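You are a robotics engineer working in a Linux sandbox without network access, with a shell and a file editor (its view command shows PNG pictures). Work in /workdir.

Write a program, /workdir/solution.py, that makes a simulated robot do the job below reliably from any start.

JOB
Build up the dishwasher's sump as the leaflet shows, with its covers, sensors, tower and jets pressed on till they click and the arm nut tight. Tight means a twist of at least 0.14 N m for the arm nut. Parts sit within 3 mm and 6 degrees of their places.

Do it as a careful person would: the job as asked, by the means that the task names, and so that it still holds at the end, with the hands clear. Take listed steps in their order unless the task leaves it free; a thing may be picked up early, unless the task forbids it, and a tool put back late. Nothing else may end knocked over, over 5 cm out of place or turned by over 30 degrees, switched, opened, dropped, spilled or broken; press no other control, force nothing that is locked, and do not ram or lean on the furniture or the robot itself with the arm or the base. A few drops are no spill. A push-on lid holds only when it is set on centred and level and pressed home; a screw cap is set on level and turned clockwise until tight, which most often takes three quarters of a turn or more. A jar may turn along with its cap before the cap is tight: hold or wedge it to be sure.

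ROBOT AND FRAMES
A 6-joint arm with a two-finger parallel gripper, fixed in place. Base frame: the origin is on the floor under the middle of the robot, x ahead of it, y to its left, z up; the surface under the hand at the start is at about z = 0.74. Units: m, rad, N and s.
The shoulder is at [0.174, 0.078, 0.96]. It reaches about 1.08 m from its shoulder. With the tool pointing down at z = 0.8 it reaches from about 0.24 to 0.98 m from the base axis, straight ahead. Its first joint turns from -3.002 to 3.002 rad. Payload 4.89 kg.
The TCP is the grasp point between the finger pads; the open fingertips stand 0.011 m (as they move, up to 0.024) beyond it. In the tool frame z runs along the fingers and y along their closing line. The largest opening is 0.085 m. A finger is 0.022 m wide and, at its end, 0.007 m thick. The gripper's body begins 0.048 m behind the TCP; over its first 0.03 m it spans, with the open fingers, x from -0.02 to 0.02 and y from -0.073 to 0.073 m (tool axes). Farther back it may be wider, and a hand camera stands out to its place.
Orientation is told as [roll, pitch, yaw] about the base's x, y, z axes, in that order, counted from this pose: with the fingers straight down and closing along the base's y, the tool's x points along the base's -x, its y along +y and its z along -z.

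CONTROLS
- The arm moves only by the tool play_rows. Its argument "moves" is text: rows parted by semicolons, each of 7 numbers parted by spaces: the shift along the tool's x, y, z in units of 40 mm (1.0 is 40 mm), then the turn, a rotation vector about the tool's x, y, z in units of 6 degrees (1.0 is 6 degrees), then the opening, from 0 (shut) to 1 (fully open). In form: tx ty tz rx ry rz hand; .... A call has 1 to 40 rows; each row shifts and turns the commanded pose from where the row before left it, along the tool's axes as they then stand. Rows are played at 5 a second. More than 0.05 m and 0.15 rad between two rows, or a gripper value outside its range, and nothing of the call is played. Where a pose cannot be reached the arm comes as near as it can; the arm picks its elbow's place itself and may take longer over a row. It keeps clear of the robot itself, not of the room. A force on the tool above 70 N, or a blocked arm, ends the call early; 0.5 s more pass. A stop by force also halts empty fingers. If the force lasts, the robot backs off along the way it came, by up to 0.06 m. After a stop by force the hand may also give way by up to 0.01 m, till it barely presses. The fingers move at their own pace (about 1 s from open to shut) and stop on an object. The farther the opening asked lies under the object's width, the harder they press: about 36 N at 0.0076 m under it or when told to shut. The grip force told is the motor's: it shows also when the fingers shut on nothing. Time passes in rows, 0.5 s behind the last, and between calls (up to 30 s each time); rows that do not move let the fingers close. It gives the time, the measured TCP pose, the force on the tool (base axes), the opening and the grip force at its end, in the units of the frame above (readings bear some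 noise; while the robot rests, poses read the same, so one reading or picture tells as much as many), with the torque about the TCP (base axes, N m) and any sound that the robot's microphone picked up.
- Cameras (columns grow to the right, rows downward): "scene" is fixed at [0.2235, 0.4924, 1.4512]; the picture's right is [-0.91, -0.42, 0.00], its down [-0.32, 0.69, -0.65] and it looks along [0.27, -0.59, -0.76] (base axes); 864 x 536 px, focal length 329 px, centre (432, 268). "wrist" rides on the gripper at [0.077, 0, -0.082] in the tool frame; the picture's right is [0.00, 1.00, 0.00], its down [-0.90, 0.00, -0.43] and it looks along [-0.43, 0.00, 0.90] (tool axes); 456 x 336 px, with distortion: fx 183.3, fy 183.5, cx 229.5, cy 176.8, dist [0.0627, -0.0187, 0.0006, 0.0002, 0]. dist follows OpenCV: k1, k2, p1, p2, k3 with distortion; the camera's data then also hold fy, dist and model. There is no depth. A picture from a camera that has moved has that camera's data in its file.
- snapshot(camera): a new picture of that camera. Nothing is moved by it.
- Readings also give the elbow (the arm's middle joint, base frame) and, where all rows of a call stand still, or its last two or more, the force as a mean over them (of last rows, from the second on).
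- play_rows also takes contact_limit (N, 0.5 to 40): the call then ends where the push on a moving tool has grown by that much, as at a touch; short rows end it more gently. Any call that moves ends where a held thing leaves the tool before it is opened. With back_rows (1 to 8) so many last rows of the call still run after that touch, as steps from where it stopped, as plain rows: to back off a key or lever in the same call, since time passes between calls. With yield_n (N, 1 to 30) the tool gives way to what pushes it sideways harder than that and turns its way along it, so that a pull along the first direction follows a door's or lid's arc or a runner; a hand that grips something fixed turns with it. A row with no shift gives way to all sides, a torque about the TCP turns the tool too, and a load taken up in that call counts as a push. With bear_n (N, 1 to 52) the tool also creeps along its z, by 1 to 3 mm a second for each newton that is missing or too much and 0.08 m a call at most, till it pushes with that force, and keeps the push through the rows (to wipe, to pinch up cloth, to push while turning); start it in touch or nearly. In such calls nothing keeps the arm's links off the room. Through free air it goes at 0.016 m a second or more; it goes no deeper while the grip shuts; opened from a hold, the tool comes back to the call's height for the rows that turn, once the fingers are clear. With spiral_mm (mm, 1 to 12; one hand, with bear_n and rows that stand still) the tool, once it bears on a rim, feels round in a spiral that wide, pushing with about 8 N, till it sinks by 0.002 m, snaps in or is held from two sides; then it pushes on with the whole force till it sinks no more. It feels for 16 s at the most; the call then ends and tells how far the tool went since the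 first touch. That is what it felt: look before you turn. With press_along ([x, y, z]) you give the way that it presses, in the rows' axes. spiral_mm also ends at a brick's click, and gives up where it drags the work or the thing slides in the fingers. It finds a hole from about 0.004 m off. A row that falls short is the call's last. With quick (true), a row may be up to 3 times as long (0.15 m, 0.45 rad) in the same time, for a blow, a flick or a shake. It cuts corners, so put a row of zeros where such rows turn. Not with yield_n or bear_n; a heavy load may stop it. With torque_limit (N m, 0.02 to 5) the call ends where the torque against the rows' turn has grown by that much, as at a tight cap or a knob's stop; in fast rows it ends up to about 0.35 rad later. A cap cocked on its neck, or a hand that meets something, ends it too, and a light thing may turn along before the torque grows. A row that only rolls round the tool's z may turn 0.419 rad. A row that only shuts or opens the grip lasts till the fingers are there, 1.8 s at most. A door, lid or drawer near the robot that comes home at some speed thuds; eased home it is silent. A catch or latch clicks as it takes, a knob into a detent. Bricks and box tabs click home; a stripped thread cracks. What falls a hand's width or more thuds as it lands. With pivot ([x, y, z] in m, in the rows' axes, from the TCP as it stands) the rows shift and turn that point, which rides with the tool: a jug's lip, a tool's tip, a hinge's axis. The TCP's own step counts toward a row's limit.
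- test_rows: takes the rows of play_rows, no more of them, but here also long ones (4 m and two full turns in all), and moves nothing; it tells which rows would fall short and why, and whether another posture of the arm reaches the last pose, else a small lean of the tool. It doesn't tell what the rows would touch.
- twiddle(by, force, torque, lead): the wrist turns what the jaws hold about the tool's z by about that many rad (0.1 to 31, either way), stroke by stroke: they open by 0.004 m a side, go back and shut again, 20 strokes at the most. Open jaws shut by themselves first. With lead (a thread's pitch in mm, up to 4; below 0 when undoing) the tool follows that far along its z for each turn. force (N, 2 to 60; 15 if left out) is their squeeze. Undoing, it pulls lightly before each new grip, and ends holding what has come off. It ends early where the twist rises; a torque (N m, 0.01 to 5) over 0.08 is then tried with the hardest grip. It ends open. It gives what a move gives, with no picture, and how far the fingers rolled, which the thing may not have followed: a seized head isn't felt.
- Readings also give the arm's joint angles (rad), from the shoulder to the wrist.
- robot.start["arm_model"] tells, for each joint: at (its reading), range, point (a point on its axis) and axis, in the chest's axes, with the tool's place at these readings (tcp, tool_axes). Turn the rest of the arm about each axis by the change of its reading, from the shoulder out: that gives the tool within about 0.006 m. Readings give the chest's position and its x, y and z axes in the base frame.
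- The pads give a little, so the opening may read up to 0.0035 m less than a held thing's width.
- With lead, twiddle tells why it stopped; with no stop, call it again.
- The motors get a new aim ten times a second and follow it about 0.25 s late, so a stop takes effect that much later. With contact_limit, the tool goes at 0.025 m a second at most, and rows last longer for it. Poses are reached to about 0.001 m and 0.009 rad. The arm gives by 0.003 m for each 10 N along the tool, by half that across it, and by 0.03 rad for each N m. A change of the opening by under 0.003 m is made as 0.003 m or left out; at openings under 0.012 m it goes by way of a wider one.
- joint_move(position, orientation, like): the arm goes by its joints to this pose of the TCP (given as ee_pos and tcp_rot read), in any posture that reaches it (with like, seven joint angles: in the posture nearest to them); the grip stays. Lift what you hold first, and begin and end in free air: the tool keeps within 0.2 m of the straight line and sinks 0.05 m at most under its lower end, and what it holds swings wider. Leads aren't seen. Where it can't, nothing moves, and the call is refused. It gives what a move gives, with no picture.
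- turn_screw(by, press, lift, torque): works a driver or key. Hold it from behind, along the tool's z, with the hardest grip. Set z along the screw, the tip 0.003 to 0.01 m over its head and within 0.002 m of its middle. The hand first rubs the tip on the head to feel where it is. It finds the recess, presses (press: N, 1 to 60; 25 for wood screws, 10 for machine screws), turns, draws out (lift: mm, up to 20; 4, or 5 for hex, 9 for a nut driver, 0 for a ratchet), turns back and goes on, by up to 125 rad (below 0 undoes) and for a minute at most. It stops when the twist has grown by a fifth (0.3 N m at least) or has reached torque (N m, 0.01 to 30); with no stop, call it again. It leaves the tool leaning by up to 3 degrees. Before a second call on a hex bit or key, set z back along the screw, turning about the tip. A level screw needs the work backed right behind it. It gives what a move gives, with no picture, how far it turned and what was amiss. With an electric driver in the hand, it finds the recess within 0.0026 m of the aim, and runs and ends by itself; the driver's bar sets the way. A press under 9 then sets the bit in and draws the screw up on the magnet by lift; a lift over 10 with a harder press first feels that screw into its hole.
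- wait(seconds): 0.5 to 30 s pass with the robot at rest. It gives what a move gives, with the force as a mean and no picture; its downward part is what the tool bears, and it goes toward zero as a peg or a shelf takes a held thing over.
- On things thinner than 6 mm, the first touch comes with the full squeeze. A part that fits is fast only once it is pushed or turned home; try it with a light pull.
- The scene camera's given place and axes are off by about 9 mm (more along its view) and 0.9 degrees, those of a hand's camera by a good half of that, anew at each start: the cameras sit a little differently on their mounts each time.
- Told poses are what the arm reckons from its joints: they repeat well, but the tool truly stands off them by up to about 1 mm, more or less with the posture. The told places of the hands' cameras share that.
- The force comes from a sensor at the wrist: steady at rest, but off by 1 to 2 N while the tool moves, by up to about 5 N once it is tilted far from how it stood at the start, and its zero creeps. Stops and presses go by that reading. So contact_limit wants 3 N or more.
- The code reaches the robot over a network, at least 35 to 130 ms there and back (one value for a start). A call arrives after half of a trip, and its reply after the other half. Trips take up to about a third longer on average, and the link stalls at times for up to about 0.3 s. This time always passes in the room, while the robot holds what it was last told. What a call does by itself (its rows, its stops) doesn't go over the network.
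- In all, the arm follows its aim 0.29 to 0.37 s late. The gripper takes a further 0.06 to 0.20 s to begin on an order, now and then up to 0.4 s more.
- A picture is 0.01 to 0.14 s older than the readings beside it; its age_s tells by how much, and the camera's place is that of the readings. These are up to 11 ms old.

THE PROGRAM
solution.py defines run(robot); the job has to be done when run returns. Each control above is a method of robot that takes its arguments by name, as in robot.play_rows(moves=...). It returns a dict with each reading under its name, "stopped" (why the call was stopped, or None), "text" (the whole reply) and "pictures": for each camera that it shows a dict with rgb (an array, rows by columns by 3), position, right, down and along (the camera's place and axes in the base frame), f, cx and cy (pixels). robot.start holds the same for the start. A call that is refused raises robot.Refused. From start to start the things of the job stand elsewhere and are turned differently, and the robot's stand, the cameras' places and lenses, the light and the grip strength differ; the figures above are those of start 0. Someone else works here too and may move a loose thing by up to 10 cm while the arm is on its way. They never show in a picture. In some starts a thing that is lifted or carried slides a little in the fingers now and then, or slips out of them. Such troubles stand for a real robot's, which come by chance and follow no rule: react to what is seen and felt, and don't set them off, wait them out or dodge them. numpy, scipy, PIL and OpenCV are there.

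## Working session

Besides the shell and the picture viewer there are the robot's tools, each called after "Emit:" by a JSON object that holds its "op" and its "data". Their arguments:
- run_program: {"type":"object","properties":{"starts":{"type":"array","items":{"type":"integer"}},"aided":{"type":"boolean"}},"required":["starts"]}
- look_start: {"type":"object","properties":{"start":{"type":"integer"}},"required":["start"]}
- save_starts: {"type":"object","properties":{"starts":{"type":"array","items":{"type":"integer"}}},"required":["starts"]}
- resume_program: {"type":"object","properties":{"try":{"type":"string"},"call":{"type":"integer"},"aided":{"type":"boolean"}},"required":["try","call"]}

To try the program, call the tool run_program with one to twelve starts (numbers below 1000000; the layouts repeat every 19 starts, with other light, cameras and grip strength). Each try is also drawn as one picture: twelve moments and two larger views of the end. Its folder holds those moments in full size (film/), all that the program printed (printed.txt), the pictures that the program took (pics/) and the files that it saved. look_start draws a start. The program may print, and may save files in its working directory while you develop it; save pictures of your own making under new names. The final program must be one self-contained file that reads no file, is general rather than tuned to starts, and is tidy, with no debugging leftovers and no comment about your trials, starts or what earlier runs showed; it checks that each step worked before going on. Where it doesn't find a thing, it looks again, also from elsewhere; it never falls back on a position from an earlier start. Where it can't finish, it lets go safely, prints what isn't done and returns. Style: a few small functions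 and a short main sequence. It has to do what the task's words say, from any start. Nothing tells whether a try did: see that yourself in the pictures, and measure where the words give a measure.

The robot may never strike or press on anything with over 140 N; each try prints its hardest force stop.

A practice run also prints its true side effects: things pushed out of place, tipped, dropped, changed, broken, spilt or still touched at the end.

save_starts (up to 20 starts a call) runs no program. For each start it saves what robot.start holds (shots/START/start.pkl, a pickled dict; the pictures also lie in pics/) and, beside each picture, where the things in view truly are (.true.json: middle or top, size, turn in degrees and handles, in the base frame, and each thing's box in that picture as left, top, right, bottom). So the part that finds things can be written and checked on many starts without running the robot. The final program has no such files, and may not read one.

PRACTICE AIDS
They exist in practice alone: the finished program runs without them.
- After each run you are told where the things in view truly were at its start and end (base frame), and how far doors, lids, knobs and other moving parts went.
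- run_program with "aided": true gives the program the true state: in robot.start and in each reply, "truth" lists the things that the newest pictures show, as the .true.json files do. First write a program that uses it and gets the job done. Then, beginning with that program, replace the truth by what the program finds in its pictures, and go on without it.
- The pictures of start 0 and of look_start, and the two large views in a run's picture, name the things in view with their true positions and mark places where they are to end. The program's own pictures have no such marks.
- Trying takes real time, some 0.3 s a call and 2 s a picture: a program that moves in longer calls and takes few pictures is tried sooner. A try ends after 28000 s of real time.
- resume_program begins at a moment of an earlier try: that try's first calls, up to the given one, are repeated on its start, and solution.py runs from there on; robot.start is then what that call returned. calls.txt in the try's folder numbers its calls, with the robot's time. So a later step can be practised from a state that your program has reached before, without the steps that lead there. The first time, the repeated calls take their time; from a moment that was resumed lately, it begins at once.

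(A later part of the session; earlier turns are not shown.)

View /workdir/tmp/e141.png

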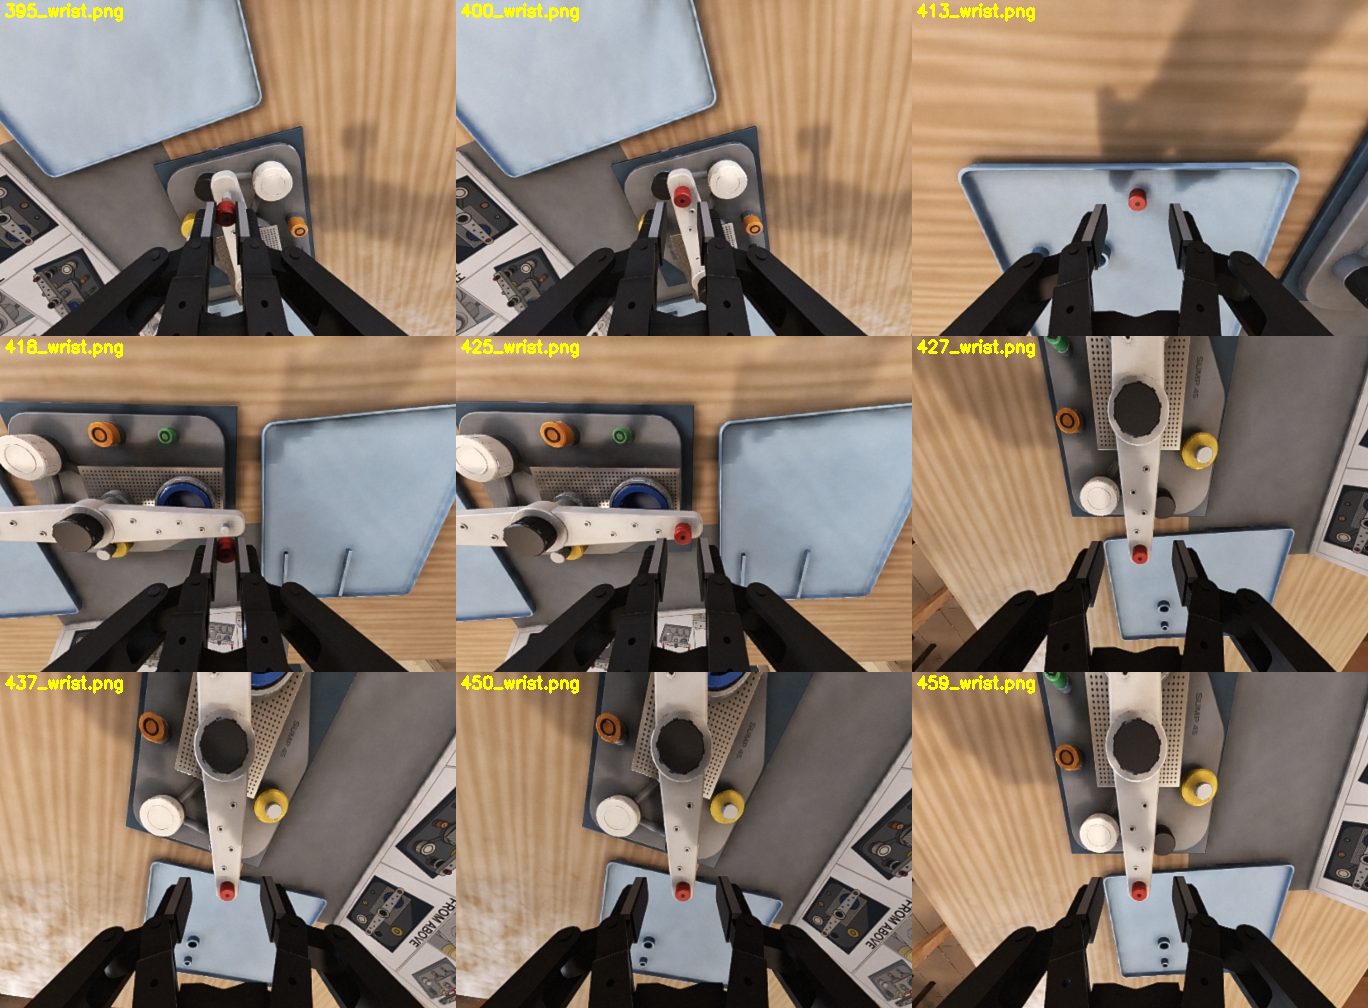

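View /workdir/tmp/e143.png

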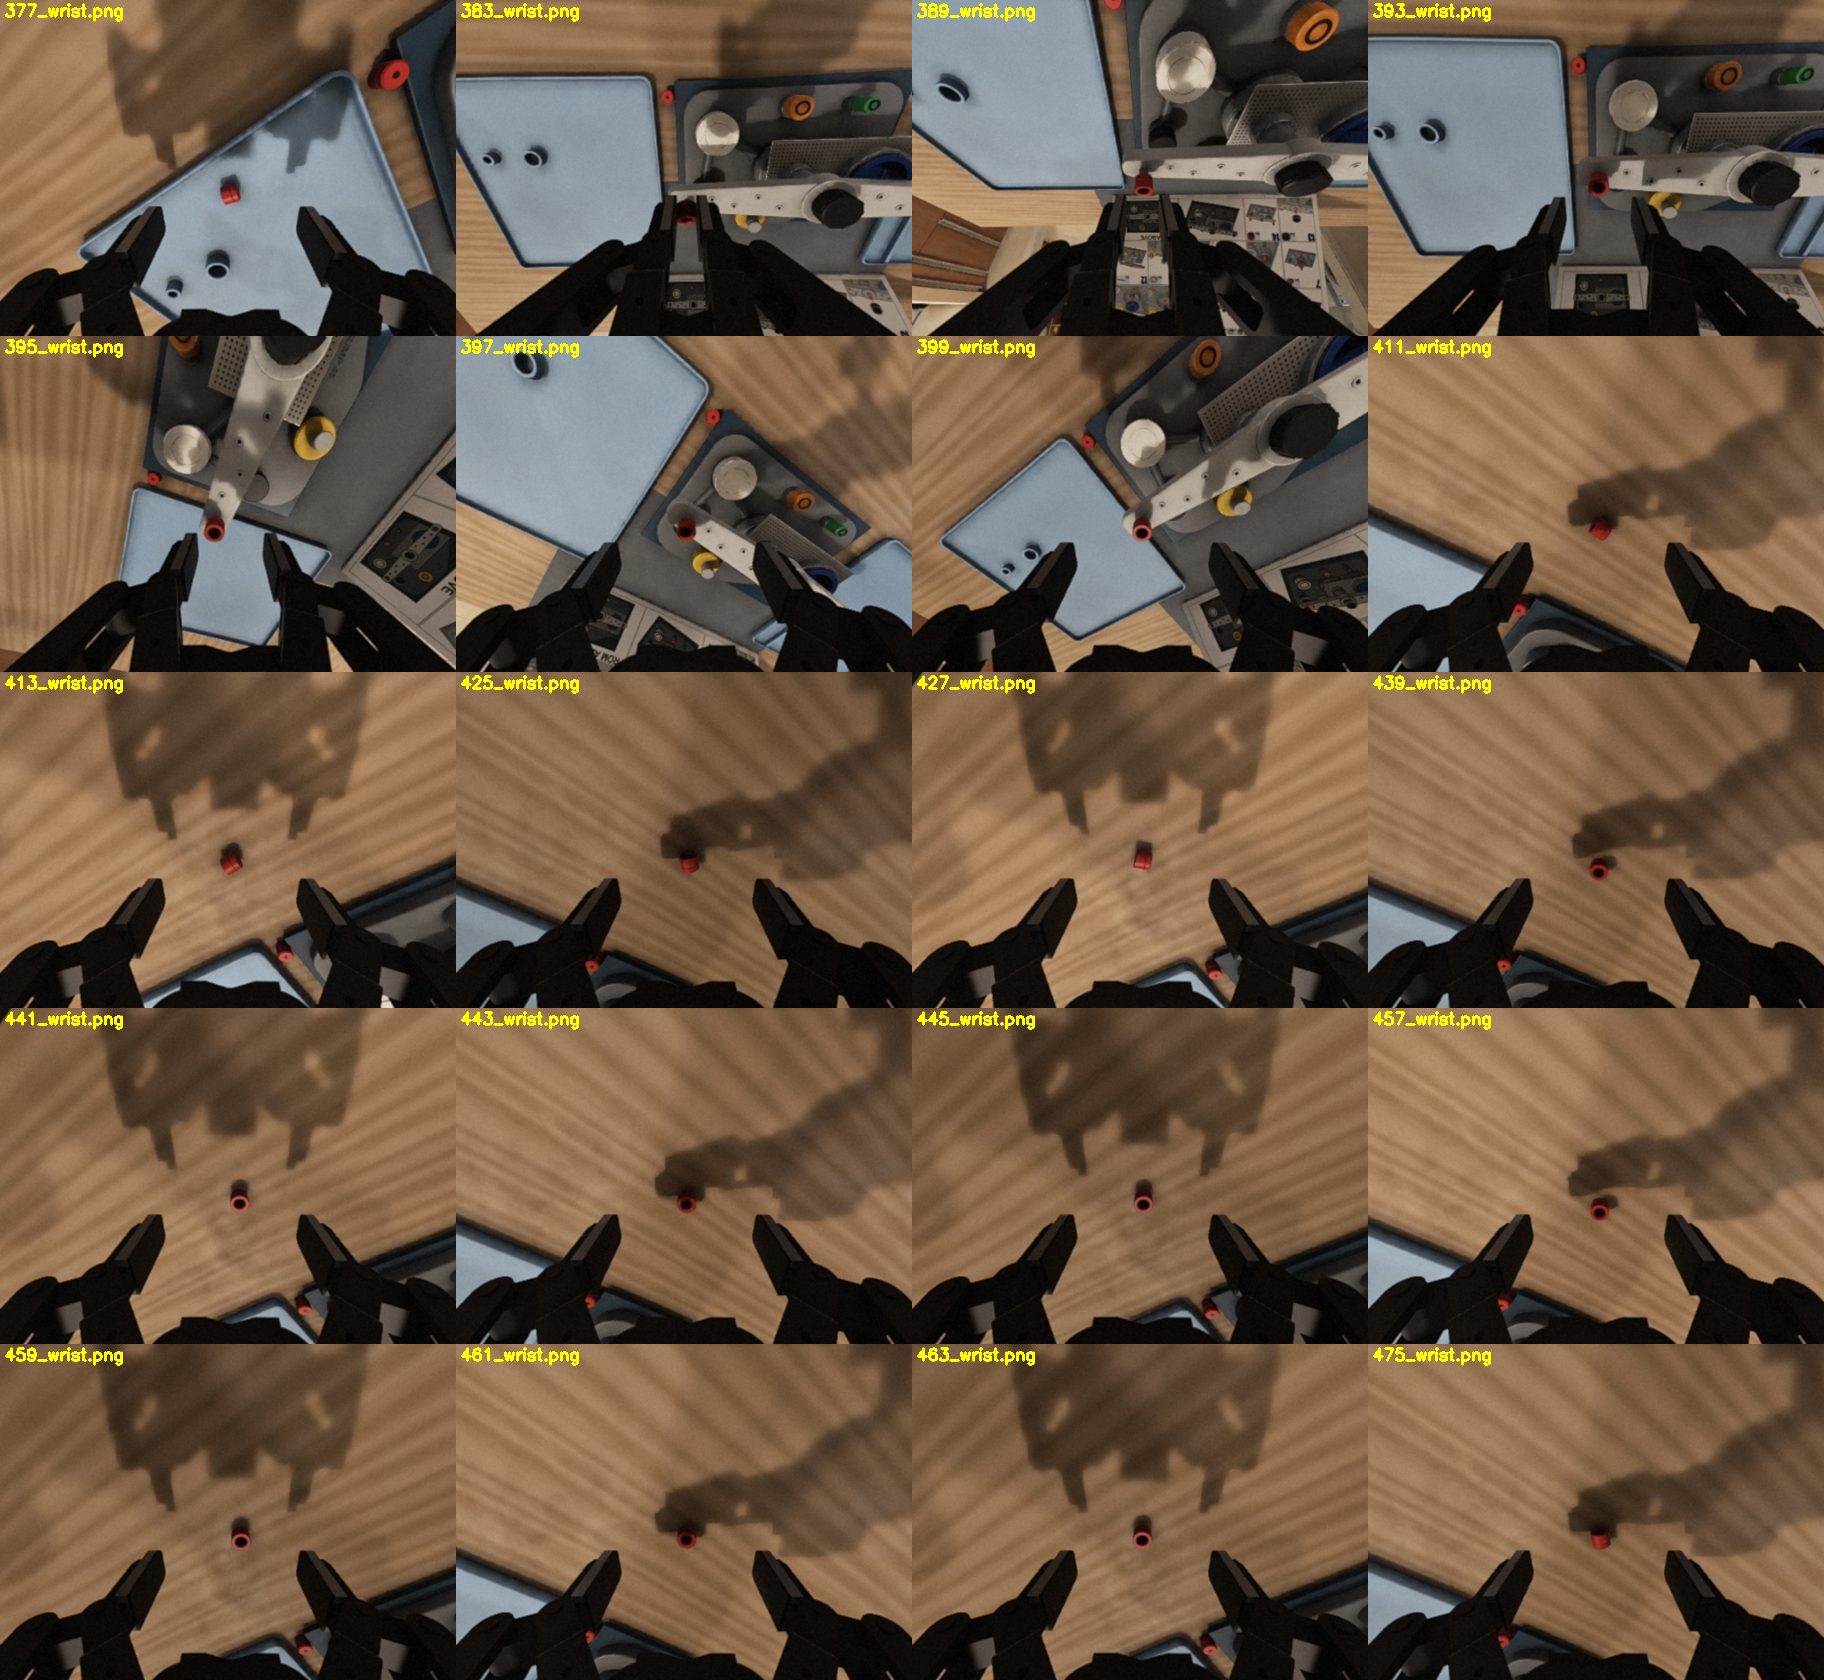

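View /workdir/tmp/e140.png

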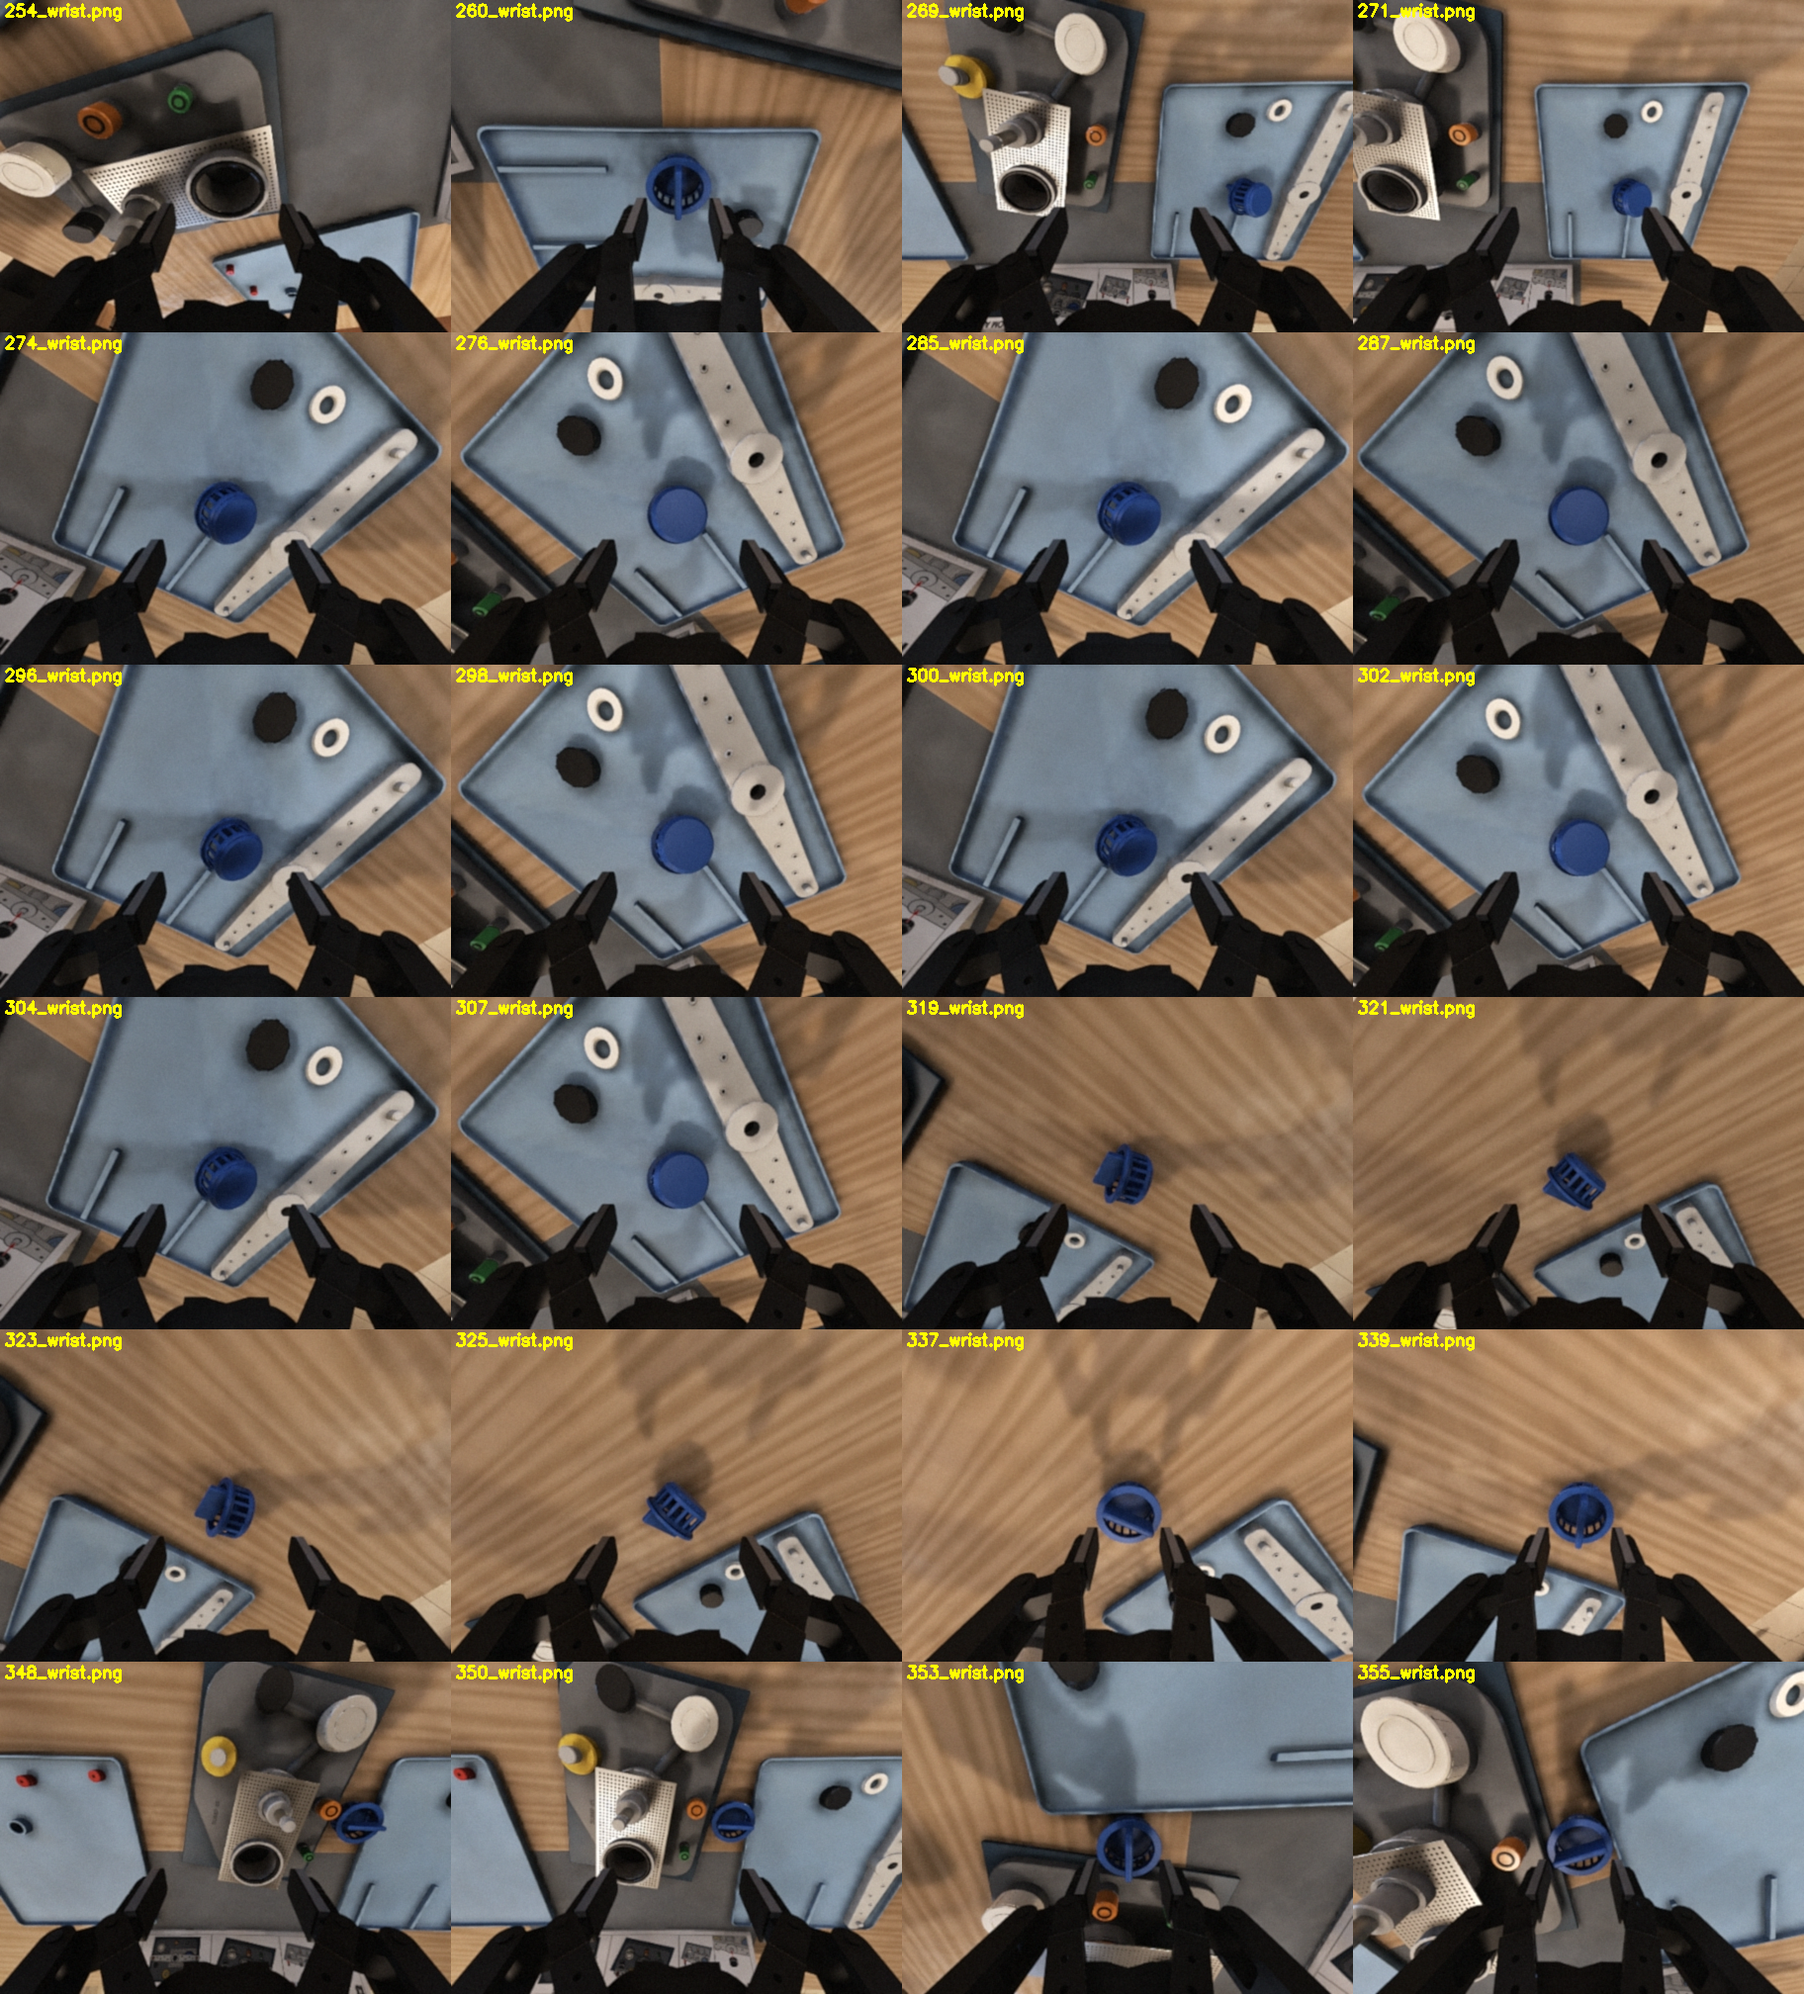

